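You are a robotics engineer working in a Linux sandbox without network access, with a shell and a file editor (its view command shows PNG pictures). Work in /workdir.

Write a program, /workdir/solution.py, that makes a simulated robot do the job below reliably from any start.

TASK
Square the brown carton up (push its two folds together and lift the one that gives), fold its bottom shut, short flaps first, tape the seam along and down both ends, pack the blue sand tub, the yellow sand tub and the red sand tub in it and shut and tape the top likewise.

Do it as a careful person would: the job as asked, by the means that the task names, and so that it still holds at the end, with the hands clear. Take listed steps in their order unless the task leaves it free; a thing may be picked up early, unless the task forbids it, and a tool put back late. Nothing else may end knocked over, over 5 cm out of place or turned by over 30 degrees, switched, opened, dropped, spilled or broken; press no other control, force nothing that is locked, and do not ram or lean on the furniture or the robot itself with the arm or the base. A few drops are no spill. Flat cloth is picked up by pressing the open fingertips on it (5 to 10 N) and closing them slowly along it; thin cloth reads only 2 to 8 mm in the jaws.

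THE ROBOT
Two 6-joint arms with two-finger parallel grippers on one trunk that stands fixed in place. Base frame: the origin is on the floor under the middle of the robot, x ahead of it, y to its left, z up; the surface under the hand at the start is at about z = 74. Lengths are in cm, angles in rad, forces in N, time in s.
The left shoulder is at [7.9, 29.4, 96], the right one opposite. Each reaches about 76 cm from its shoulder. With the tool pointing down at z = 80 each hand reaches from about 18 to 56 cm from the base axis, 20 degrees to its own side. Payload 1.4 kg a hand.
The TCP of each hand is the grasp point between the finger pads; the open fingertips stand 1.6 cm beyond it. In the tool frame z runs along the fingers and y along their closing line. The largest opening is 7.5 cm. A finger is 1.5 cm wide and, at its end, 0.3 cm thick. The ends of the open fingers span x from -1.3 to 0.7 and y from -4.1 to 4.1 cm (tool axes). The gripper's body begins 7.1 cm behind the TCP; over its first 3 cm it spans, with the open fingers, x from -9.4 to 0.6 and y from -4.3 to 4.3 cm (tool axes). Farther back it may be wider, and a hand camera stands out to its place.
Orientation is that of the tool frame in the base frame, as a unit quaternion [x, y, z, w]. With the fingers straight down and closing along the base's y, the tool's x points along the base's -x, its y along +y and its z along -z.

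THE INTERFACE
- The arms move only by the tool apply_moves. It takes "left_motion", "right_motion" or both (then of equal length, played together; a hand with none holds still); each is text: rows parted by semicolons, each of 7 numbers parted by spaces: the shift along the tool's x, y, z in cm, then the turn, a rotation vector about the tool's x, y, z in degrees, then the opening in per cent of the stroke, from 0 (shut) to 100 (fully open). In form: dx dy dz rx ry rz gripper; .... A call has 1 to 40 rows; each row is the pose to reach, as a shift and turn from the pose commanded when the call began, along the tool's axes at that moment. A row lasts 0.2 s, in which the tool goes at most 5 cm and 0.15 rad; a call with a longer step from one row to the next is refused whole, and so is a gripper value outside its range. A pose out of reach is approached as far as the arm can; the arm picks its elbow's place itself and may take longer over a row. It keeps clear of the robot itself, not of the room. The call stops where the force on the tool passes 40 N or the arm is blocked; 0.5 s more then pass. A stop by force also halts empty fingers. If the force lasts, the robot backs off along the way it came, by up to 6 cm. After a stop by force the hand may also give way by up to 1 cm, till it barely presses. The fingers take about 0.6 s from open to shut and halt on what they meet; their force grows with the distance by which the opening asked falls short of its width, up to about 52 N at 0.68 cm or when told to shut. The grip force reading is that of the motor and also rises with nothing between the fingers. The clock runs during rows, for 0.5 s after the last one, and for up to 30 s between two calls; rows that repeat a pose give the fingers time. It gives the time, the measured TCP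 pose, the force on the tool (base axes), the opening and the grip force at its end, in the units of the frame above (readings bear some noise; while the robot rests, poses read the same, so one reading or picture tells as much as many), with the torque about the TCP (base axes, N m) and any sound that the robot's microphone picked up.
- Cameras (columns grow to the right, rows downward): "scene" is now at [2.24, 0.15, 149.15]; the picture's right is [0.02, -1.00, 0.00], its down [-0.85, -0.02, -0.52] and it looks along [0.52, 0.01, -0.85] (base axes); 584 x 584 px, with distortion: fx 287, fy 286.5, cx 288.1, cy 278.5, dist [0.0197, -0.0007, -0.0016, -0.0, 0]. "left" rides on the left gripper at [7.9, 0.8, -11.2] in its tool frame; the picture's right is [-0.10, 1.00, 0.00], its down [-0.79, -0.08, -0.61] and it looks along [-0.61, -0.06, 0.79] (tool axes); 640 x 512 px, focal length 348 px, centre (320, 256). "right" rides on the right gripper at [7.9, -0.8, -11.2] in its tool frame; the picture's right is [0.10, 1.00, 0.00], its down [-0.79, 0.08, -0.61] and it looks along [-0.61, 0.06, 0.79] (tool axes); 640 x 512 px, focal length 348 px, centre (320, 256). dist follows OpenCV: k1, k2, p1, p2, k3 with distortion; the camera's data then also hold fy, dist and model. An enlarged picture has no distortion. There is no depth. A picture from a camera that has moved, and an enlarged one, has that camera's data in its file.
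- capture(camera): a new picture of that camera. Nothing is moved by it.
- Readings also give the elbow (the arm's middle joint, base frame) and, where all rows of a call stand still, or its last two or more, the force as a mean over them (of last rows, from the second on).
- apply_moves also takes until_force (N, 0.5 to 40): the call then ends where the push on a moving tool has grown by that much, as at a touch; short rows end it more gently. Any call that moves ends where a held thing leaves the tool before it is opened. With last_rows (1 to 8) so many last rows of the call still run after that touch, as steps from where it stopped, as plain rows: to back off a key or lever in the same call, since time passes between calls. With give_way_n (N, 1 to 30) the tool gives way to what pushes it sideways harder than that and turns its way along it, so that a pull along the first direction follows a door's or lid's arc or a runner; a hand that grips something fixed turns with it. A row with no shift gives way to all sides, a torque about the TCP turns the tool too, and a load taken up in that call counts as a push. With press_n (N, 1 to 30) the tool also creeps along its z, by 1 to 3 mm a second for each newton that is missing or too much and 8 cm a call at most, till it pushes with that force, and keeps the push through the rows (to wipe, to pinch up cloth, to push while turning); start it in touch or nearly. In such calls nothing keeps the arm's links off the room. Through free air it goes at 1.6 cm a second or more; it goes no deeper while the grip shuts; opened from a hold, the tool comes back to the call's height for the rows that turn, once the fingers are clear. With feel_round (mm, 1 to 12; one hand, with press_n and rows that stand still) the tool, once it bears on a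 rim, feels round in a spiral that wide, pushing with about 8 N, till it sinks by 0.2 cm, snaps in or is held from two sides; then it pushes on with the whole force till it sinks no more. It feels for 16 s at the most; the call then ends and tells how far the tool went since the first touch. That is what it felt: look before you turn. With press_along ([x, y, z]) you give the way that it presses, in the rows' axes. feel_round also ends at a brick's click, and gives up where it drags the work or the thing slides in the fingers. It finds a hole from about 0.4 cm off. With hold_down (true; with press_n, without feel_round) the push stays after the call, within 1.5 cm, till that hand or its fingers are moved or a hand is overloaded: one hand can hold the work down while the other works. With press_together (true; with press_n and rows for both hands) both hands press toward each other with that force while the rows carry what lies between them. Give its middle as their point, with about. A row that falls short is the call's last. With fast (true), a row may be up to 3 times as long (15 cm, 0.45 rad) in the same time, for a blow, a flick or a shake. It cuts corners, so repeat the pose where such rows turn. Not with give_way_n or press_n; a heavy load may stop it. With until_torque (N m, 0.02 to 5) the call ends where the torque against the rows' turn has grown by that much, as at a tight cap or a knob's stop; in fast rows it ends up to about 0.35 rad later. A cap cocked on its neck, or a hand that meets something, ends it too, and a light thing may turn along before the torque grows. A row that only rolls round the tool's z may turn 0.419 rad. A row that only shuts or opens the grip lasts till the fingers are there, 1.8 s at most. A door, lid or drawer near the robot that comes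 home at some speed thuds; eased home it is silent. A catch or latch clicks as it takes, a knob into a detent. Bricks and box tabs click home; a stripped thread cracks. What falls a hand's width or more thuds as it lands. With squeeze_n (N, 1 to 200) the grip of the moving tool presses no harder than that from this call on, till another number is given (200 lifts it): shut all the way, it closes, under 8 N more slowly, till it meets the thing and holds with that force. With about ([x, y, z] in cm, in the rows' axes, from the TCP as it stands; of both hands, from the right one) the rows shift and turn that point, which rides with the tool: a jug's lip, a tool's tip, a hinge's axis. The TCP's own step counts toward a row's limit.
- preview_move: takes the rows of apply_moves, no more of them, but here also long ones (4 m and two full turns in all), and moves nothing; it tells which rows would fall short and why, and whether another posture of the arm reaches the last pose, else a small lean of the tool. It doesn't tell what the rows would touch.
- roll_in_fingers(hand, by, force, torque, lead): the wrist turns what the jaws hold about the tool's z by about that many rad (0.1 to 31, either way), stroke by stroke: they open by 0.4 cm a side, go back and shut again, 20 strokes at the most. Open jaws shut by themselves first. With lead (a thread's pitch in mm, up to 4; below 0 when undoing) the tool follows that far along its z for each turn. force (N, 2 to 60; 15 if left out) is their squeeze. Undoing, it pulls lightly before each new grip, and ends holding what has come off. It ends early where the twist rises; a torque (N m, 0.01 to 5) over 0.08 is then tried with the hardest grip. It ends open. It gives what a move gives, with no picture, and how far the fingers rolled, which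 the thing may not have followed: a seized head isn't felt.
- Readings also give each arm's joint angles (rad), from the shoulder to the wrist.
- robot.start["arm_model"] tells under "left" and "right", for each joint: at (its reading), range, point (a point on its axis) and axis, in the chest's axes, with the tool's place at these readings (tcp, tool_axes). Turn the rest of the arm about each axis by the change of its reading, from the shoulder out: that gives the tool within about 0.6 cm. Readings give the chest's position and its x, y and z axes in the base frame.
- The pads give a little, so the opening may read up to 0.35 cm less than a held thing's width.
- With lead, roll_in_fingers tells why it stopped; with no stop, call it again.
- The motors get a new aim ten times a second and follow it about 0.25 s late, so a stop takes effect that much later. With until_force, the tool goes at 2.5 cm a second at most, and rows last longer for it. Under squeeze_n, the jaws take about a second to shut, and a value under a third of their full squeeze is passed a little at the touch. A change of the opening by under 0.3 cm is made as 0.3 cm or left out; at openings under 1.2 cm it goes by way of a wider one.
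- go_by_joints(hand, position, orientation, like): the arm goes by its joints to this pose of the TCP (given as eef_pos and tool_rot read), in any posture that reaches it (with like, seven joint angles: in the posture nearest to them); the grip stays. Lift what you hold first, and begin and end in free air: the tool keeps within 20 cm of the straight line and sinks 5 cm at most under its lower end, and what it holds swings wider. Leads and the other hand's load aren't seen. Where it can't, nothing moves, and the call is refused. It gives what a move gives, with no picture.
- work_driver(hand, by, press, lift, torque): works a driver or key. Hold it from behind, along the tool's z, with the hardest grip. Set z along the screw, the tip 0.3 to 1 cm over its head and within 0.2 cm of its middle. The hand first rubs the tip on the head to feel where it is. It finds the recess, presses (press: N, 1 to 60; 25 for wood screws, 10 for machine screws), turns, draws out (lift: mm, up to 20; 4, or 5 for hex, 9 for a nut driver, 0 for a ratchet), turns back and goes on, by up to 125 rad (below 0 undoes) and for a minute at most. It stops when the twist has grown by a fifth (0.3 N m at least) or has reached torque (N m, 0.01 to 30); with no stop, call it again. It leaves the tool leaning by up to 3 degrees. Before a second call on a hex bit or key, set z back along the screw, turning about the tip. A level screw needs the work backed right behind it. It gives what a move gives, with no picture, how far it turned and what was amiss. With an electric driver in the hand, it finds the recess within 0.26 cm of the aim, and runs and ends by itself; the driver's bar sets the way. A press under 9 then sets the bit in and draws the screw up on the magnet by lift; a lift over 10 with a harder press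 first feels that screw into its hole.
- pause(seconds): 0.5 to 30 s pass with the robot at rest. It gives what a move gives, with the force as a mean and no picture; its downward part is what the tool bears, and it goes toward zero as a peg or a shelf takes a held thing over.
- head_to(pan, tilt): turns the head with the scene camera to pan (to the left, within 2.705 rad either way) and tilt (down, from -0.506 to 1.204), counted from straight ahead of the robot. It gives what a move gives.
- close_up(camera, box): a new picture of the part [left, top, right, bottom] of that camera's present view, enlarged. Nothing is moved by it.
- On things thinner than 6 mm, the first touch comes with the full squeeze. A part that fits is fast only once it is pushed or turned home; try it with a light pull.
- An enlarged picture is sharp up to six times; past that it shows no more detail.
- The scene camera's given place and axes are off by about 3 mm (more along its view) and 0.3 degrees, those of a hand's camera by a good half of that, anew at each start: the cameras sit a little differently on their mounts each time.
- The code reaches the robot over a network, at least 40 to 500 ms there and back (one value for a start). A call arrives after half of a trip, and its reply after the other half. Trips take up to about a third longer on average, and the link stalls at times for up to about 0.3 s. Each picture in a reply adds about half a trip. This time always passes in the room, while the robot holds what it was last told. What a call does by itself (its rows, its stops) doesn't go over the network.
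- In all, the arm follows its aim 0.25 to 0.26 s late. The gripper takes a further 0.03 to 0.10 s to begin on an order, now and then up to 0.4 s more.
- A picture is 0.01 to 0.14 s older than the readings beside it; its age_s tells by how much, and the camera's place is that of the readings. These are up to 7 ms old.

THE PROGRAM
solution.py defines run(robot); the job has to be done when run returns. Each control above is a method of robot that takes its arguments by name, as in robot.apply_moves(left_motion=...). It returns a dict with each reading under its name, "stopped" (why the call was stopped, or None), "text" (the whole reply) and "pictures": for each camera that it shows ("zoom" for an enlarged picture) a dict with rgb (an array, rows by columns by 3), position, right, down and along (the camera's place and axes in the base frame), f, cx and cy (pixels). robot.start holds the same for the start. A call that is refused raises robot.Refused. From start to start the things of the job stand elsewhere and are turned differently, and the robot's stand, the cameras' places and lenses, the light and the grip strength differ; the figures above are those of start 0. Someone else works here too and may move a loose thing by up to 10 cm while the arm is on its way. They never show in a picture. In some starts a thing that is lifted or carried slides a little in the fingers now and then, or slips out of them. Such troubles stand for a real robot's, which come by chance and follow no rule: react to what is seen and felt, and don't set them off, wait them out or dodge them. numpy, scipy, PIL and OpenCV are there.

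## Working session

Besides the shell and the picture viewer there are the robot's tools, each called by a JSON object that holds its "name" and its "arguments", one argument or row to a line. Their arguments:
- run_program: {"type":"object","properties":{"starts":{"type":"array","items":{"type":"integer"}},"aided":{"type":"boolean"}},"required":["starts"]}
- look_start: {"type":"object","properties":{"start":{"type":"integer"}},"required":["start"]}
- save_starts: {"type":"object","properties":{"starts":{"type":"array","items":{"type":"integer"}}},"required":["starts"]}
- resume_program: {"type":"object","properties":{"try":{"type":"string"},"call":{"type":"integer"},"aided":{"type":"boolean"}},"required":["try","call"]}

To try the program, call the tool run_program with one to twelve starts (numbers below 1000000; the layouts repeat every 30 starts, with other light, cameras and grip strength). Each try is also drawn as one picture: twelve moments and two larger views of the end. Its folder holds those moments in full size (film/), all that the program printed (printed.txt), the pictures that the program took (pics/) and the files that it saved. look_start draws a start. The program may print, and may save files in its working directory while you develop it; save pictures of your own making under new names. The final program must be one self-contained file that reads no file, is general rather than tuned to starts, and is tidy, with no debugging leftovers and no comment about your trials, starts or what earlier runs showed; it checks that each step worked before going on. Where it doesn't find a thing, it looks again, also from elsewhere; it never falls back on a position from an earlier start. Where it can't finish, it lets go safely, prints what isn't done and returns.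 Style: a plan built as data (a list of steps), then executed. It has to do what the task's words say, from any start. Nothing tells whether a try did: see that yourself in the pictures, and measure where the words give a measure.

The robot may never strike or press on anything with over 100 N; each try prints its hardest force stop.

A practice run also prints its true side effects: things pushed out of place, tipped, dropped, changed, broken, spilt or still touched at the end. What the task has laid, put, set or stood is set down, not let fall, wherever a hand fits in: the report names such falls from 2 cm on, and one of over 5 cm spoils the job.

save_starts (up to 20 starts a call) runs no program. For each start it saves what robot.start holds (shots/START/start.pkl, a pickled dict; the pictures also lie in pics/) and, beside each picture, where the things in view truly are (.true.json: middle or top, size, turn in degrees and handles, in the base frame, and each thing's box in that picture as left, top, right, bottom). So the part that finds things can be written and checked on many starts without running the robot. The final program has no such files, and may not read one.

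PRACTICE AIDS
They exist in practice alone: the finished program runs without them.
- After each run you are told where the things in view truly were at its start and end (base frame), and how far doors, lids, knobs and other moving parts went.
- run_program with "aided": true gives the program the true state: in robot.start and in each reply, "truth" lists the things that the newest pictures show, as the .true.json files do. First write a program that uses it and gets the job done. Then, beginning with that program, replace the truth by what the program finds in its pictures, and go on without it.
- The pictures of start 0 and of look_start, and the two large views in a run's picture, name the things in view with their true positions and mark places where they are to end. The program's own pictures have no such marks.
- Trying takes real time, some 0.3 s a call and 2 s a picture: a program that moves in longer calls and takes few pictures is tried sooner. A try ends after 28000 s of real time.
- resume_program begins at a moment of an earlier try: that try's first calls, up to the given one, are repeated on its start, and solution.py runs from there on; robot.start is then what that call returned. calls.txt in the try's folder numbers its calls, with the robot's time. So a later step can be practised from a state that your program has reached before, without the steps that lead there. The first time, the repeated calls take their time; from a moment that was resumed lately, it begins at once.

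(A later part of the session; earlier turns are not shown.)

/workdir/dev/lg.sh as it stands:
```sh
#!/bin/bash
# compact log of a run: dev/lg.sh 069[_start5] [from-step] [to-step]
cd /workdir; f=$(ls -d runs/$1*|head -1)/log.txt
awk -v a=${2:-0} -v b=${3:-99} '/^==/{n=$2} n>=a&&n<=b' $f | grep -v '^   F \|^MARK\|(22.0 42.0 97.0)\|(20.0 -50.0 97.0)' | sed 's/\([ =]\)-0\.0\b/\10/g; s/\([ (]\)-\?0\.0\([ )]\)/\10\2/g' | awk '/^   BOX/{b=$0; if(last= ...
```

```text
truly, parts that move: brown carton front bottom flap turns from 90 (shut) to 0 (open) degrees: 0 at the start, -34.5 to 90.3 on the way, 90 at the end; brown carton left bottom flap turns from 90 (shut) to 0 (open) degrees: 0 at the start, 0 to 144.8 on the way, 89.7 at the end; brown carton left wall turns from 90 (shut) to 0 (open) degrees: 2 at the start, 2 to 135 on the way, 88.8 at the end; brown carton back bottom flap turns from 90 (shut) to 0 (open) degrees: 0 at the start, -19.6 to 90.4 on the way, 90 at the end; brown carton back wall turns from 90 (shut) to 0 (open) degrees: 178 at the start, 45 to 178 on the way, 91.2 at the end; brown carton left top flap turns from 90 (shut) to 0 (open) degrees: 0 at the start, 0 to 122.4 on the way, 89.8 at the end; brown carton front top flap turns from 90 (shut) to 0 (open) degrees: 0 at the start, -20.2 to 90.2 on the way, 90.1 at the end; brown carton back top flap turns from 90 (shut) to 0 (open) degrees: 0 at the start, -34.2 to 90.2 on the way, 90.1 at the end
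The carton is packed and taped.

start 66: the program ran to its end; ended at 1277 s after 614 calls; force stops 0; side effects: none; picture: runs/100_start66/film.png
truly, at the start (base frame, cm): brown carton middle [46.3, -19.6, 74.2], turned -61.0 degrees; blue sand tub middle [49.0, 15.4, 76.5], turned -114.0 degrees; brown carton inside top [42.4, -21.8, 81.8], turned -61.0 degrees; yellow sand tub middle [50.9, 5.8, 76.5], turned -77.0 degrees; red sand tub middle [57.8, 12.9, 76.5], turned -107.0 degrees; brown carton left bottom flap middle [37.2, -20.6, 74.8], turned to 0.0 degrees (shut 90.0, open 0.0); brown carton left wall middle [44.6, -16.5, 74.8], turned to 2.0 degrees (shut 90.0, open 0.0); brown carton front bottom flap middle [38.5, -23.9, 74.2], turned to 0.0 degrees (shut 90.0, open 0.0); brown carton left top flap middle [52.1, -12.5, 74.8], turned to 0.0 degrees (shut 90.0, open 0.0); brown carton front top flap middle [54.1, -15.4, 74.2], turned to 0.0 degrees (shut 90.0, open 0.0); brown carton back bottom flap middle [45.7, -37.0, 75.1], turned to 0.0 degrees (shut 90.0, open 0.0); brown carton back wall middle [53.5, -32.8, 75.1], turned to 178.0 degrees (shut 90.0, open 0.0); brown carton back top flap middle [61.3, -28.5, 75.1], turned to 0.0 degrees (shut 90.0, open 0.0); folded yellow t-shirt middle [51.8, 35.8, 77.1], turned -89.0 degrees; folded yellow t-shirt middle [52.9, 35.1, 75.0], turned -91.0 degrees; order tray middle [52.5, 10.4, 74.6], turned -95.0 degrees
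truly, at the end (base frame, cm): brown carton middle [53.3, -15.5, 79.2], turned -48.0 degrees; red sand tub middle [46.2, -3.5, 76.1], turned -132.0 degrees; folded yellow t-shirt middle [51.8, 35.8, 77.1], turned -89.0 degrees; brown carton back wall middle [42.1, -26.0, 79.2], turned to 91.1 degrees (shut 90.0, open 0.0); brown carton back top flap middle [44.9, -23.4, 84.3], turned to 90.2 degrees (shut 90.0, open 0.0); folded yellow t-shirt middle [52.9, 35.1, 75.0], turned -91.0 degrees; brown carton right top flap middle [52.6, -26.3, 83.9], turned to 89.9 degrees (shut 90.0, open 0.0); brown carton left top flap middle [42.8, -15.2, 83.9], turned to 89.9 degrees (shut 90.0, open 0.0)
truly, parts that move: brown carton left bottom flap turns from 90 (shut) to 0 (open) degrees: 0 at the start, 0 to 145.7 on the way, 89.7 at the end; brown carton left wall turns from 90 (shut) to 0 (open) degrees: 2 at the start, 2 to 135 on the way, 88.9 at the end; brown carton front bottom flap turns from 90 (shut) to 0 (open) degrees: 0 at the start, -34.7 to 90.3 on the way, 89.9 at the end; brown carton left top flap turns from 90 (shut) to 0 (open) degrees: 0 at the start, 0 to 123.1 on the way, 89.9 at the end; brown carton front top flap turns from 90 (shut) to 0 (open) degrees: 0 at the start, -22.5 to 90.3 on the way, 90.2 at the end; brown carton back bottom flap turns from 90 (shut) to 0 (open) degrees: 0 at the start, -19.7 to 90.3 on the way, 90 at the end; brown carton back wall turns from 90 (shut) to 0 (open) degrees: 178 at the start, 45 to 178 on the way, 91.1 at the end; brown carton back top flap turns from 90 (shut) to 0 (open) degrees: 0 at the start, -33.5 to 90.3 on the way, 90.2 at the end
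Trouble with "pack the red tub": the right hand has missed the red tub.
The carton is packed and taped.

start 68: the program ran to its end; ended at 1329 s after 612 calls; force stops 0; side effects: none; picture: runs/100_start68/film.png
truly, at the start (base frame, cm): brown carton middle [52.7, -12.0, 74.2], turned -88.0 degrees; blue sand tub middle [51.2, 20.7, 76.5], turned -102.0 degrees; brown carton inside top [48.2, -12.2, 81.8], turned -88.0 degrees; yellow sand tub middle [55.1, 11.7, 76.5], turned -65.0 degrees; red sand tub middle [60.4, 20.0, 76.5], turned -95.0 degrees; brown carton left bottom flap middle [44.0, -8.9, 74.8], turned to 0.0 degrees (shut 90.0, open 0.0); brown carton front bottom flap middle [43.8, -12.4, 74.2], turned to 0.0 degrees (shut 90.0, open 0.0); brown carton left wall middle [52.5, -8.5, 74.8], turned to 2.0 degrees (shut 90.0, open 0.0); brown carton back bottom flap middle [44.4, -27.4, 75.1], turned to 0.0 degrees (shut 90.0, open 0.0); brown carton back wall middle [53.2, -27.0, 75.1], turned to 178.0 degrees (shut 90.0, open 0.0); brown carton left top flap middle [61.0, -8.2, 74.8], turned to 0.0 degrees (shut 90.0, open 0.0); order tray middle [55.7, 16.5, 74.6], turned -83.0 degrees; brown carton front top flap middle [61.5, -11.7, 74.2], turned to 0.0 degrees (shut 90.0, open 0.0); brown carton back top flap middle [62.1, -26.7, 75.1], turned to 0.0 degrees (shut 90.0, open 0.0); folded yellow t-shirt middle [56.8, 40.8, 77.1], turned -89.0 degrees; folded yellow t-shirt middle [57.9, 40.1, 75.0], turned -91.0 degrees
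truly, at the end (base frame, cm): brown carton middle [56.4, -17.2, 79.2], turned -50.0 degrees; red sand tub middle [54.5, -27.7, 76.8], turned -153.0 degrees; brown carton back wall middle [44.8, -27.3, 79.2], turned to 91.1 degrees (shut 90.0, open 0.0); brown carton back top flap middle [47.8, -24.9, 84.3], turned to 90.2 degrees (shut 90.0, open 0.0); folded yellow t-shirt middle [56.8, 40.8, 77.1], turned -89.0 degrees; folded yellow t-shirt middle [57.9, 40.1, 75.0], turned -91.0 degrees; brown carton right top flap middle [55.3, -27.9, 83.9], turned to 89.9 degrees (shut 90.0, open 0.0); brown carton back bottom flap middle [47.8, -24.9, 74.2], turned to 90.0 degrees (shut 90.0, open 0.0); brown carton left top flap middle [45.9, -16.6, 83.9], turned to 89.9 degrees (shut 90.0, open 0.0)
truly, parts that move: brown carton left bottom flap turns from 90 (shut) to 0 (open) degrees: 0 at the start, 0 to 144.6 on the way, 89.7 at the end; brown carton front bottom flap turns from 90 (shut) to 0 (open) degrees: 0 at the start, -35.2 to 90.2 on the way, 89.9 at the end; brown carton left wall turns from 90 (shut) to 0 (open) degrees: 2 at the start, 2 to 135 on the way, 88.9 at the end; brown carton back bottom flap turns from 90 (shut) to 0 (open) degrees: 0 at the start, -19.5 to 90.3 on the way, 90 at the end; brown carton back wall turns from 90 (shut) to 0 (open) degrees: 178 at the start, 45 to 178 on the way, 91.1 at the end; brown carton left top flap turns from 90 (shut) to 0 (open) degrees: 0 at the start, 0 to 126.7 on the way, 89.9 at the end; brown carton front top flap turns from 90 (shut) to 0 (open) degrees: 0 at the start, -21.7 to 90.3 on the way, 90.2 at the end; brown carton back top flap turns from 90 (shut) to 0 (open) degrees: 0 at the start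, -34 to 90.3 on the way, 90.2 at the end
The carton is packed and taped.
```

```bash
cd /workdir && grep PACKED runs/100_start57/log.txt runs/100_start66/log.txt; grep LYING runs/100_*/log.txt; cat src/e_pack.py
```

```text
runs/100_start57/log.txt:   PACKED blue 14.3
runs/100_start57/log.txt:   PACKED yellow 11.3
runs/100_start57/log.txt:   PACKED red 0.0
runs/100_start57/log.txt:   PACKED red 2.1
runs/100_start66/log.txt:   PACKED blue 16.0
runs/100_start66/log.txt:   PACKED yellow 10.5
runs/100_start66/log.txt:   PACKED red 0.0
runs/100_start66/log.txt:   PACKED red 3.6
runs/100_start51/log.txt:   LYING (0.1 -0.0 39.4) 0.151 standing 0.098
runs/100_start51/log.txt:   LYING (0.2 0.0 347.0) 0.133 standing 0.069
runs/100_start51/log.txt:   LYING (0.1 0.2 143.0) 0.146 standing 0.137
runs/100_start51/log.txt:   LYING (0.2 -0.0 54.7) 0.151 standing 0.093
runs/100_start51/log.txt:   LYING (0.2 -0.1 46.3) 0.146 standing 0.137
runs/100_start52/log.txt:   LYING (0.1 0.1 16.6) 0.147 standing 0.073
runs/100_start52/log.txt:   LYING (0.4 0.3 35.4) 0.156 standing 0.155
runs/100_start52/log.txt:   LYING (0.2 0.2 125.4) 0.148 standing 0.148
runs/100_start52/log.txt:   LYING (0.7 0.1 351.0) 0.159 standing 0.275
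runs/100_start52/log.txt:   LYING (0.2 -0.1 63.7) 0.150 standing 0.121
runs/100_start54/log.txt:   LYING (0.1 0.1 27.0) 0.153 standing 0.075
runs/100_start54/log.txt:   LYING (0.4 0.2 35.2) 0.154 standing 0.181
runs/100_start54/log.txt:   LYING (1.2 0.7 206.3) 0.237 standing 0.583
runs/100_start54/log.txt:   LYING (0.1 -0.0 54.6) 0.145 standing 0.091
runs/100_start54/log.txt:   LYING (-0.0 -0.1 328.0) 0.167 standing 0.127
runs/100_start55/log.txt:   LYING (0.1 0.2 28.0) 0.147 standing 0.060
runs/100_start55/log.txt:   LYING (2.5 -1.5 30.0) 1.000 standing 5.042
runs/100_start55/log.txt:   LYING (0.1 -0.1 8.5) 0.152 standing 0.111
runs/100_start55/log.txt:   LYING (0.4 0.2 26.3) 0.152 standing 0.133
runs/100_start55/log.txt:   LYING (0.1 0.1 151.9) 0.149 standing 0.125
runs/100_start55/log.txt:   LYING (0.6 -0.2 149.1) 0.159 standing 0.326
runs/100_start55/log.txt:   LYING (0.2 -0.0 94.6) 0.148 standing 0.105
runs/100_start56/log.txt:   LYING (0.1 0.1 17.8) 0.152 standing 0.064
runs/100_start56/log.txt:   LYING (0.4 0.2 31.9) 0.157 standing 0.155
runs/100_start56/log.txt:   LYING (0.1 0.1 119.0) 0.145 standing 0.113
runs/100_start56/log.txt:   LYING (0.2 -0.0 52.4) 0.153 standing 0.102
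runs/100_start56/log.txt:   LYING (-0.0 -0.1 326.5) 0.166 standing 0.127
runs/100_start57/log.txt:   LYING (0.1 0.1 19.1) 0.148 standing 0.057
runs/100_start57/log.txt:   LYING (0.2 -0.1 320.9) 0.120 standing 0.092
runs/100_start57/log.txt:   LYING (0.1 0.2 133.0) 0.160 standing 0.148
runs/100_start57/log.txt:   LYING (0.1 0.1 240.6) 0.129 standing 0.068
runs/100_start57/log.txt:   LYING (0.8 0.1 160.6) 0.169 standing 0.461
runs/100_start58/log.txt:   LYING (-0.0 -0.0 63.6) 0.156 standing 0.069
runs/100_start58/log.txt:   LYING (0.4 -0.2 143.9) 0.151 standing 0.157
runs/100_start58/log.txt:   LYING (1.7 0.4 186.4) 0.261 standing 0.689
runs/100_start58/log.txt:   LYING (0.1 0.1 50.7) 0.152 standing 0.078
runs/100_start58/log.txt:   LYING (-0.0 -0.1 327.5) 0.167 standing 0.121
runs/100_start59/log.txt:   LYING (0.0 0.1 31.5) 0.154 standing 0.065
runs/100_start59/log.txt:   LYING (0.4 -0.2 146.4) 0.150 standing 0.161
runs/100_start59/log.txt:   LYING (1.9 0.5 5.2) 0.297 standing 0.804
runs/100_start59/log.txt:   LYING (0.2 -0.0 57.0) 0.150 standing 0.097
runs/100_start59/log.txt:   LYING (1.5 -0.5 172.8) 0.227 standing 0.581
runs/100_start62/log.txt:   LYING (-0.5 -0.1 43.9) 0.147 standing 0.123
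runs/100_start62/log.txt:   LYING (0.2 -0.4 122.9) 0.150 standing 0.136
runs/100_start62/log.txt:   LYING (0.1 0.1 144.0) 0.142 standing 0.111
runs/100_start62/log.txt:   LYING (1.0 -0.7 140.0) 0.231 standing 0.564
runs/100_start62/log.txt:   LYING (0.2 -0.1 65.9) 0.146 standing 0.120
runs/100_start65/log.txt:   LYING (0.1 0.1 13.0) 0.149 standing 0.067
runs/100_start65/log.txt:   LYING (0.4 0.2 30.7) 0.156 standing 0.161
runs/100_start65/log.txt:   LYING (0.2 0.1 132.8) 0.143 standing 0.134
runs/100_start65/log.txt:   LYING (0.8 0.0 190.3) 0.175 standing 0.361
runs/100_start65/log.txt:   LYING (-0.1 0.3 5.8) 0.167 standing 0.130
runs/100_start66/log.txt:   LYING (0.7 -0.0 163.4) 0.129 standing 0.242
runs/100_start66/log.txt:   LYING (0.2 -0.1 322.4) 0.125 standing 0.076
runs/100_start66/log.txt:   LYING (0.2 0.1 141.0) 0.146 standing 0.129
runs/100_start66/log.txt:   LYING (0.1 -0.0 54.9) 0.151 standing 0.082
runs/100_start66/log.txt:   LYING (0.4 0.0 158.4) 0.139 standing 0.359
runs/100_start68/log.txt:   LYING (0.7 0.0 171.8) 0.123 standing 0.240
runs/100_start68/log.txt:   LYING (0.3 -0.3 127.7) 0.152 standing 0.155
runs/100_start68/log.txt:   LYING (0.2 0.1 143.2) 0.140 standing 0.128
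runs/100_start68/log.txt:   LYING (-0.0 0.0 91.7) 0.157 standing 0.065
runs/100_start68/log.txt:   LYING (0.2 -0.0 98.0) 0.143 standing 0.110


# ---------------------------------------------------------------- packing

PAD = vec(-0.5, 0, 0.4)
BELOW_LID = 1.0
UNFIT, EASY = -1.3, 0.5

# The hand is nearly as long as the carton's opening, so it leans for the two outer places.
Slot = namedtuple('Slot', 'along across azimuth tilt')
SLOTS = dict(blue=Slot(0.1, 0.4, 0, 0), yellow=Slot(6.7, -1, 0, 38), red=Slot(-6.7, -1.2, -165, 38))


def at_tub(lid, R, above=0.0, grip=None):
    return Way(lid + (above - BELOW_LID) * Z, R, grip)


def in_the_way(job, colour):
    return {name: block for name, block in job.rig.blocks.items() if name not in (colour, 'tray', 'table')}


def tub_grasp(job, arm, colour, lid, tilt):
    """The merit of the best tool axes with this tilt for a tub whose lid is at this place, and those axes.

    Below 0 the fingers brush another tub or the arm is near a limit; UNFIT cannot be done at all.
    """
    blocks = in_the_way(job, colour)
    bearing = heading(lid - arm.points[0])

    def merit(R):
        q, margin = arm.solve(at_tub(lid, R).p - R @ PAD, R)
        if margin < 0.05:
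            return UNFIT
        margin = min(margin, arm.ik(at_tub(lid, R, 6).p - R @ PAD, R, q)[1])
        balls = arm.balls(q, 100)
        gaps = [(block.gap(balls).min(), name in COLOURS) for name, block in blocks.items()]
        return max(UNFIT, min(3, (margin - 0.15) * 8, *(gap - 0.3 if soft or gap > 0.3 else UNFIT for gap, soft in gaps)))

    options = [lean(bearing + off, tilt) for off in sorted(range(-90, 91, 15), key=abs)]
    return max(((merit(R), R) for R in options), key=lambda option: option[0])


def find_toppled_tub(view, evidence, lid):
    """Where a tub lies on its side in a hand's picture, or None if it looks more like one that stands."""
    whole = np.zeros(evidence.shape, np.uint8)
    paint(whole, np.argwhere(largest_patch(evidence > 0))[:, ::-1])
    evidence = evidence_of(whole > 0, evidence == 0)
    values, misfit = fit_outline(view, evidence, lambda v: tub_shape(lid + level(v, 0.4), turn(toward(v[2]), 90)),
                                 [vec(0, 0, yaw) for yaw in range(0, 360, 20)], (0.5, 0.5, 10))
    log('   LYING', f1(values), '%.3f standing %.3f' % (misfit, outline_misfit(view, evidence, tub_shape(lid))))  #DEV
    if misfit < min(0.15, 0.85 * outline_misfit(view, evidence, tub_shape(lid))):
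        return lid + level(values, 0)


def find_tub(view, mask, lid):
    """Where a tub is in a hand's picture. Its lid is all of one colour, but a label covers some of its body."""
    evidence = evidence_of(mask, silhouette(view, [cylinder(lid - 2 * Z, TUB_RADIUS + 1.5, TUB_HEIGHT + 2)]) == 0)
    coloured = np.maximum(evidence, 0)

    def penalty(shift):
        return outline_misfit(view, coloured, tub_shape(lid + shift)) + shift ** 2 @ (0.02, 0.02, 0.06)

    shift = fit_outline(view, evidence, lambda shift: tub_shape(lid + shift)[:1], [np.zeros(3)], (0.5, 0.5, 0.3), penalty)[0]
    cover = cv2.mean(coloured, silhouette(view, tub_shape(lid + shift)[:1]))[0]
    log('   HAND tub', f1(shift), 'cover %.2f' % cover)  #DEV
    pickle.dump((view.__dict__, mask, lid, DEV.get('fresh')), open('tub_%04d.pkl' % DEV['time'], 'wb'))  #DEV
    toppled = find_toppled_tub(view, evidence, lid + shift)
    if toppled is not None:
        return level(toppled, lid[2])
    if cover < 0.7 or norm(shift) > 2.2:
        raise Trouble('the tub has been moved')
    return lid + shift


def take_tub(job, arm, colour, lid, R):
    """Come over a tub, centre the fingers on it by the hand's own camera, and lift it."""
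    rig = job.rig
    arm.point = PAD
    rig.travel(arm, at_tub(lid, R, 6, 100))
    view = rig.look(arm.name)
    seen = find_tub(view, Colours(view, job.table).tub(colour), lid)
    rig.move(**{arm.name: [at_tub(seen, R, 3.5), at_tub(seen, R)]}, step=1.5)
    rig.move(**{arm.name: Way(grip=0)}, hold=2)
    if not 3.6 < arm.width < 6.6:
        raise Trouble('the %s hand has missed the %s tub' % (arm.name, colour))
    del rig.blocks[colour]
    arm.take(1.0, PAD, np.array([[*(PAD - (TUB_HEIGHT / 2 - BELOW_LID) * R[2]), 3.1]]), partial(set_tub_down, job, arm, colour, seen, R))
    rig.move(**{arm.name: at_tub(seen, R, 6)}, step=1.5)


def set_tub_down(job, arm, colour, lid, R):
    rig = job.rig
    rig.travel(arm, at_tub(lid, R, 5))
    rig.move(**{arm.name: at_tub(lid, R, -0.3)}, step=1)
    arm.release()
    rig.move(**{arm.name: Way(grip=100)}, hold=2)
    rig.move(**{arm.name: at_tub(lid, R, 6)})
    rig.blocks[colour] = tub_block(lid)


def passing_places(job, colour, tilt):
    """Free places for a tub that the right hand may reach with this tilt: the best few on either side of the carton."""
    places = []
    for x, y in product(np.arange(job.edge + 3.5, 52, 2), range(-46, 11, 2)):
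        ball = np.array([[x, y, TABLE, TUB_RADIUS]])
        inside = on_tray(job, ball[0, :3], 4.5)
        room = min(block.gap(ball).min() for block in in_the_way(job, colour).values())
        far = norm((ball[0, :3] - job.rig.right.points[0])[:2])
        if (inside or job.rig.blocks['tray'].gap(ball)[0] > 1.2) and room > 2 and far < 49 + 0.35 * tilt:
            places.append((0.2 * math.hypot(x - 38, y) - 0.5 * min(room, 7), vec(x, y, TABLE + TUB_HEIGHT + TRAY_FLOOR * inside)))
    places = [place for _, place in sorted(places, key=lambda p: p[0])]
    return [p for p in places if p[1] > job.box.centre[1]][:10] + [p for p in places if p[1] < job.box.centre[1]][:10]


def best_pass(job, colour, takes, onward_tilt):
    """The merit of the best way to put a tub where the right hand can take it with this tilt, and that way."""
    best, choice = UNFIT, None
    enough = min(1.5, max(merit for _, _, merit, _ in takes))
    for place in passing_places(job, colour, onward_tilt):
        if best >= enough:
            break
        onward = tub_grasp(job, job.rig.right, colour, place, onward_tilt)[0]
        for arm, tilt, merit, take in takes:
            if min(onward, merit) > best:
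                other, put = tub_grasp(job, arm, colour, place, tilt)
                if other > best:
                    best, choice = min(onward, merit, other), (arm, take, place, put)
    return best, choice


def fetch_tub(job, colour):
    """Get a tub into the right hand, with the tilt for its slot. Where that is not easy, it is first put elsewhere."""
    right, tilt = job.rig.right, SLOTS[colour].tilt
    for passes in range(3):
        lid = see_tub(job, colour)
        direct, R = tub_grasp(job, right, colour, lid, tilt)
        log('   direct', colour, direct)  #DEV
        merit = UNFIT
        if direct < EASY - passes:
            takes = [(arm, t, *tub_grasp(job, arm, colour, lid, t)) for arm in job.rig.arms.values() for t in (20, 35, 5, 50)]
            merit, choice = best_pass(job, colour, takes, tilt)
            if max(merit, direct) == UNFIT:
                merit, choice = best_pass(job, colour, takes, 35)
        if max(merit, direct) == UNFIT:
            break
        if direct >= merit:
            return take_tub(job, right, colour, lid, R)
        arm, take, place, put = choice
        log('   pass', colour, arm.name, f1(lid), f1(place), merit)  #DEV
        take_tub(job, arm, colour, lid, take)
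        set_tub_down(job, arm, colour, place, put)
        park(job, arm.name)
    raise Trouble('the right hand cannot take the %s tub' % colour)


def pack(job, colour):
    """Set a tub down in the carton."""
    rig, arm, slot = job.rig, job.rig.right, SLOTS[colour]
    box = see_box(job)
    for other in COLOURS[COLOURS.index(colour) + 1:]:
        see_tub(job, other)
    fetch_tub(job, colour)

    def inside(height, shift=0.0, forward=0):
        place = level(box.centre + (slot.along + shift) * box.s + slot.across * box.n, TABLE + 2 * BOARD + TUB_HEIGHT)
        return at_tub(place, turn(box.s, -forward) @ lean(box.yaw + slot.azimuth, slot.tilt), height)

    aside = 0 if slot.tilt else 1
    way = [inside(20, -2.3 * aside - 0.4 * slot.along, 15), inside(14, -2.3 * aside, 8), inside(6.3, -2.3 * aside),
           inside(5.3, 0.4 * aside), inside(2.5, 0.4 * aside)]
    rig.travel(arm, way[0])
    confirm_box(job)
    rig.move(right=way[1:], step=1.5)
    rig.move(right=inside(-0.3), step=0.8)
    carton_fit()  #DEV
    arm.release()
    rig.move(right=Way(grip=88), hold=2)
    rig.move(right=way[::-1], step=2)
    park(job, 'right')
    log('   TUB', TRUTH.get(colour + ' sand tub', {}).get('centre'), TRUTH.get(colour + ' sand tub', {}).get('tilt'))  #DEV


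def is_packed(job, colour):
    """Look for a tub in the carton. The near wall hides a part of that, so look again from above."""
    rig, box = job.rig, see_box(job)

    def shows(view):
        opening = silhouette(view, [cuboid(box.rim, (HALF_LENGTH, HALF_WIDTH, 0), turn(Z, box.yaw).T)]) > 0
        area = (Colours(view, job.table).lid(colour) & opening).sum() / view.scale(box.centre) ** 2
        log('   PACKED', colour, '%.1f' % area)  #DEV
        return area > 2

    if shows(rig.zoom(box.rim, 16)):
        return True
    rig.travel(rig.right, Way(box.rim + 13 * Z - 3 * box.s + 2 * box.n, turn(box.s, -15) @ lean(box.yaw), 100))
    view = rig.look('right')
    park(job, 'right')
    return shows(view)
```

```bash
cd /workdir && cat src/f_plan.py
```

```text
# ---------------------------------------------------------------- the plan

Step = namedtuple('Step', 'name action check details back', defaults=(None, (), 0))
Step.__doc__ = 'Action and check take the job and the details; a step that fails is tried again from so many steps back.'
ATTEMPTS = 4


def closing(end):
    return [
        Step('spread the long %s flaps' % end, spread, is_spread),
        Step('fold the short %s flaps' % end, fold_short_flaps, short_flaps_are_folded, back=1),
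        Step('fold the near %s flap' % end, fold_long_flap, long_flap_is_folded, (NEAR,)),
        Step('fold the far %s flap' % end, fold_long_flap, long_flap_is_folded, (FAR,)),
        Step('lay the gun ready for the %s' % end, move_gun, gun_lies_at, ('gun_rest',)),
        Step('turn the carton for taping its %s' % end, swivel, is_turned, ('taping',)),
        Step('tape the %s' % end, tape, is_taped, back=2),
    ]


PLAN = [
    Step('find the things', survey),
    *[Step('calibrate the %s arm' % hand, calibrate, None, (hand,)) for hand in HANDS],
    Step('slide the flat carton into reach', slide_flat, flat_is_in_place),
    Step('square the carton', square, is_square, back=1),
    Step('stand the carton bottom up', stand, is_standing, (BOTTOM_UP,)),
    *closing('bottom'),
    Step('turn the carton back', swivel, is_turned, ('bench',)),
    Step('lay the carton down', lay_down, is_laid_down, back=1),
    Step('stand the carton upright', stand, is_standing, (UPRIGHT,)),
    closing('top')[0],
    *[Step('pack the %s tub' % colour, pack, is_packed, (colour,)) for colour in COLOURS],
    *closing('top')[1:],
    Step('put the gun back', move_gun, gun_lies_at, ('gun_home',)),
]


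def back_off(job, arm):
    """Stop pushing, let go of any flap and draw the hand out of the work."""
    def go(*ways):
        job.rig.move(**{arm.name: list(ways)}, step=1.3)

    def clearance():
        return min(block.gap(arm.balls(arm.q)).min() for block in job.rig.blocks.values())

    if arm.width < 1.2:
        arm.release()
    away = Z if arm.put_back else unit(0.8 * Z - arm.aim[1][:, 2])
    if 0.05 < arm.width < 0.7:
        away = -arm.aim[1][:, 2]
        go(Way(arm.at(), None, 40, NO_PUSH), Way(), Way(), Way())
    elif arm.last_push.any():
        go(Way(arm.at(), force=NO_PUSH), Way(arm.at() - 0.35 * arm.last_push))
    elif not arm.put_back and arm.grip < 1 < arm.width:
        go(Way(grip=100), Way(), Way(), Way())
    for _ in range(8):
        if clearance() > (0.5 if arm.put_back else 2):
            break
        go(Way(arm.goal() + 2.5 * away))


def recover(job):
    """Draw both hands back, set down what they hold and park them, as far as each of these can be done."""
    if job.box:
        job.expect(flaps=(*np.minimum(job.flaps[:LEFT], 50), *job.flaps[LEFT:]))
    arms = job.rig.arms.values()
    moves = [partial(back_off, job, arm) for arm in arms]
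    moves += [move for arm in arms for move in (lambda arm=arm: arm.put_back and arm.put_back(), partial(park, job, arm.name))]
    for move in moves:
        try:
            move()
        except Trouble as trouble:
            print('While recovering:', trouble)
            log('   RECOVER', trouble)  #DEV


def attempt(job, step):
    """Do a step and check it. A step that was cut short may have had its effect all the same."""
    done = True
    job.rig.left.slack = job.rig.right.slack = SLACK
    try:
        step.action(job, *step.details)
    except Trouble as trouble:
        print('Trouble with "%s": %s.' % (step.name, trouble))
        dev_trouble(trouble)  #DEV
        recover(job)
        done = False
    try:
        return step.check(job, *step.details) if step.check else done
    except Trouble as trouble:
        print('Cannot check "%s": %s.' % (step.name, trouble))
        dev_trouble(trouble)  #DEV
        return False


def run(robot):
    job = Job(robot)
    failures = [0] * len(PLAN)
    k = 0
    k = resume(job)  #DEV
    while k < len(PLAN):
        log('==', k, PLAN[k].name)  #DEV
        if attempt(job, PLAN[k]):
            if mark(job, k): return  #DEV
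            k += 1
            continue
        failures[k] += 1
        log('FAILED', k, PLAN[k].name)  #DEV
        if DEV_ONCE and sum(failures) >= DEV_ONCE: return  #DEV
        if failures[k] == ATTEMPTS:
            recover(job)
            print('Not done: %s.' % '; '.join(step.name for step in PLAN[k:]))
            return
        k -= PLAN[k].back
    print('The carton is packed and taped.')
```

```bash
cd /workdir && W=220 dev/lg.sh 100_start66 19 19 | head -60; ls runs/100_start66/ runs/100_start66/pics | head -150 | tr '\n' ' '
```

```text
== 19 pack the red tub
   SEEN red sand tub [0.98] (58.0 12.5) err (0.2 -0.4)
   direct red -1.3
   pass red left (58.0 12.5 78.6) (38.7 0 78.2) 3
t911 l (58.0 12.5 83.6) e(-0.1 0 0.1) w7.5 
   HAND tub (-1.1 0.7 0.1) cover 0.99
   LYING (0.1 0 54.9) 0.151 standing 0.082
t913 l (56.8 13.2 77.7) e(0 -0.2 0.3) w7.5 
t915 l (56.8 13.2 77.7) e(0.1 -0.1 0.2) w5.0 
t916 l (56.8 13.2 83.7) e(-0.2 0 -0.5) w5.0 
t919 l (38.7 0 82.2) e(-0.1 0.2 -0.5) w5.0 
t921 l (38.7 0 76.9) e(0.4 -0.5 0.8) w5.0 
t922 l (38.7 0 76.9) e(0.1 -0.1 0) w7.4 
t923 l (38.7 0 83.2) e(0 0.2 -0.4) w7.4 
   SEEN red sand tub [0.91, 0.91] (40.2 -1.1) err (0.4 -0.4)
   direct red 3
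t939 r (38.0 -0.7 92.3) e(0 0 0.2) w7.5 
t940 r (40.2 -1.1 83.2) e(-0.1 -0.2 0) w7.5 
   HAND tub (3.0 -1.0 1.2) cover 0.71
   LYING (0.4 0 158.4) 0.139 standing 0.359
t942 r (43.6 -2.1 77.2) e(0 0.1 0.2) w7.5 
t944 r (43.6 -2.1 77.2) e(-0.1 0.1 0) w0.0 
TROUBLE the right hand has missed the red tub [('pack', 1853), ('fetch_tub', 1838), ('take_tub', 1776)]
   BENT 0
   ANG Bbf=90 Btf=-10 Bw=93 fbf=90 ftf=-8 lbf=90 ltf=0 lw=87 rbf=90 rtf=0 rw=87 [52.2, -19.2, 79.2] -87.0 90
t945 r (42.9 -1.5 79.5) e(-0.2 -0.2 -0.5) w0.0 
t946 r (42.1 -1.0 81.9) e(-0.1 -0.1 -0.4) w0.0 
t947 r (41.4 -0.5 84.2) e(-0.2 -0.1 -0.5) w0.0 
t956 r (26.5 -49.9 97.2) e(-0.1 -0.1 0) w0.0 
   BOX upright (44.8 -20.5 92.9 92.1 -12.0 -8.0 0 0.0) misfit 0.03 err (0.3 -0.6 0.1) yaw 0.2 skew 87
   ANG Bbf=90 Btf=-10 Bw=93 fbf=90 ftf=-8 lbf=90 ltf=0 lw=87 rbf=90 rtf=0 rw=87 [52.2, -19.2, 79.2] -87.0 90
   PACKED red 0.0
t965 r (46.9 -23.4 97.4) e(-0.1 0 0.1) w7.5 
   PACKED red 3.6
runs/100_start66/: box_0011.jpg box_0062.jpg box_0151.jpg box_0185.jpg box_0221.jpg box_0287.jpg box_0314.jpg box_0356.jpg box_0414.jpg box_0450.jpg box_0485.jpg box_0511.jpg box_0529.jpg box_0545.jpg box_0569.jpg box_0648.jpg box_0670.jpg box_0683.jpg box_0722.jpg box_0748.jpg box_0789.jpg box_0858.jpg box_0897.jpg box_0957.jpg box_0971.jpg box_1024.jpg box_1076.jpg box_1111.jpg box_1131.jpg box_1147.jpg box_1171.jpg box_1251.jpg cal_left.pkl cal_right.pkl calls.txt film film.png gun_0011.jpg gun_0485.jpg gun_0511.jpg gun_0545.jpg gun_1111.jpg gun_1147.jpg gun_1251.jpg gun_1276.jpg log.txt pics printed.txt roller_0578.jpg roller_1181.jpg solution.py state_0.pkl state_1.pkl state_10.pkl state_11.pkl state_12.pkl state_13.pkl state_14.pkl state_15.pkl state_16.pkl state_17.pkl state_18.pkl state_19.pkl state_2.pkl state_20.pkl state_21.pkl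 state_22.pkl state_23.pkl state_24.pkl state_25.pkl state_26.pkl state_3.pkl state_4.pkl state_5.pkl state_6.pkl state_7.pkl state_8.pkl state_9.pkl tub_0800.pkl tub_0831.pkl tub_0871.pkl tub_0911.pkl tub_0939.pkl  runs/100_start66/pics: 000_left.json 000_left.png 000_right.json 000_right.png 000_scene.json 000_scene.png 007_scene.json 007_scene.png 008_scene.json 008_scene.png 009_scene.json 009_scene.png 010_scene.json 010_scene.png 011_scene.json 011_scene.png 012_zoom.json 012_zoom.png 013_scene.json 013_scene.png 014_scene.json 014_scene.png 015_scene.json 015_scene.png 016_scene.json 016_scene.png 017_zoom.json 017_zoom.png 021_zoom.json 021_zoom.png 025_zoom.json 025_zoom.png 029_zoom.json 029_zoom.png 032_zoom.json 032_zoom.png 036_zoom.json 036_zoom.png 039_zoom.json 039_zoom.png 043_zoom.json 043_zoom.png 047_zoom.json 047_zoom.png 050_scene.json 050_scene.png 051_zoom.json 051_zoom.png 054_zoom.json 054_zoom.png 061_zoom.json 061_zoom.png 071_zoom.json 071_zoom.png 074_zoom.json 074_zoom.png 078_zoom.json 078_zoom.png 082_zoom.json 082_zoom.png 085_zoom.json 085_zoom.png 089_zoom.json 089_zoom.png 
```

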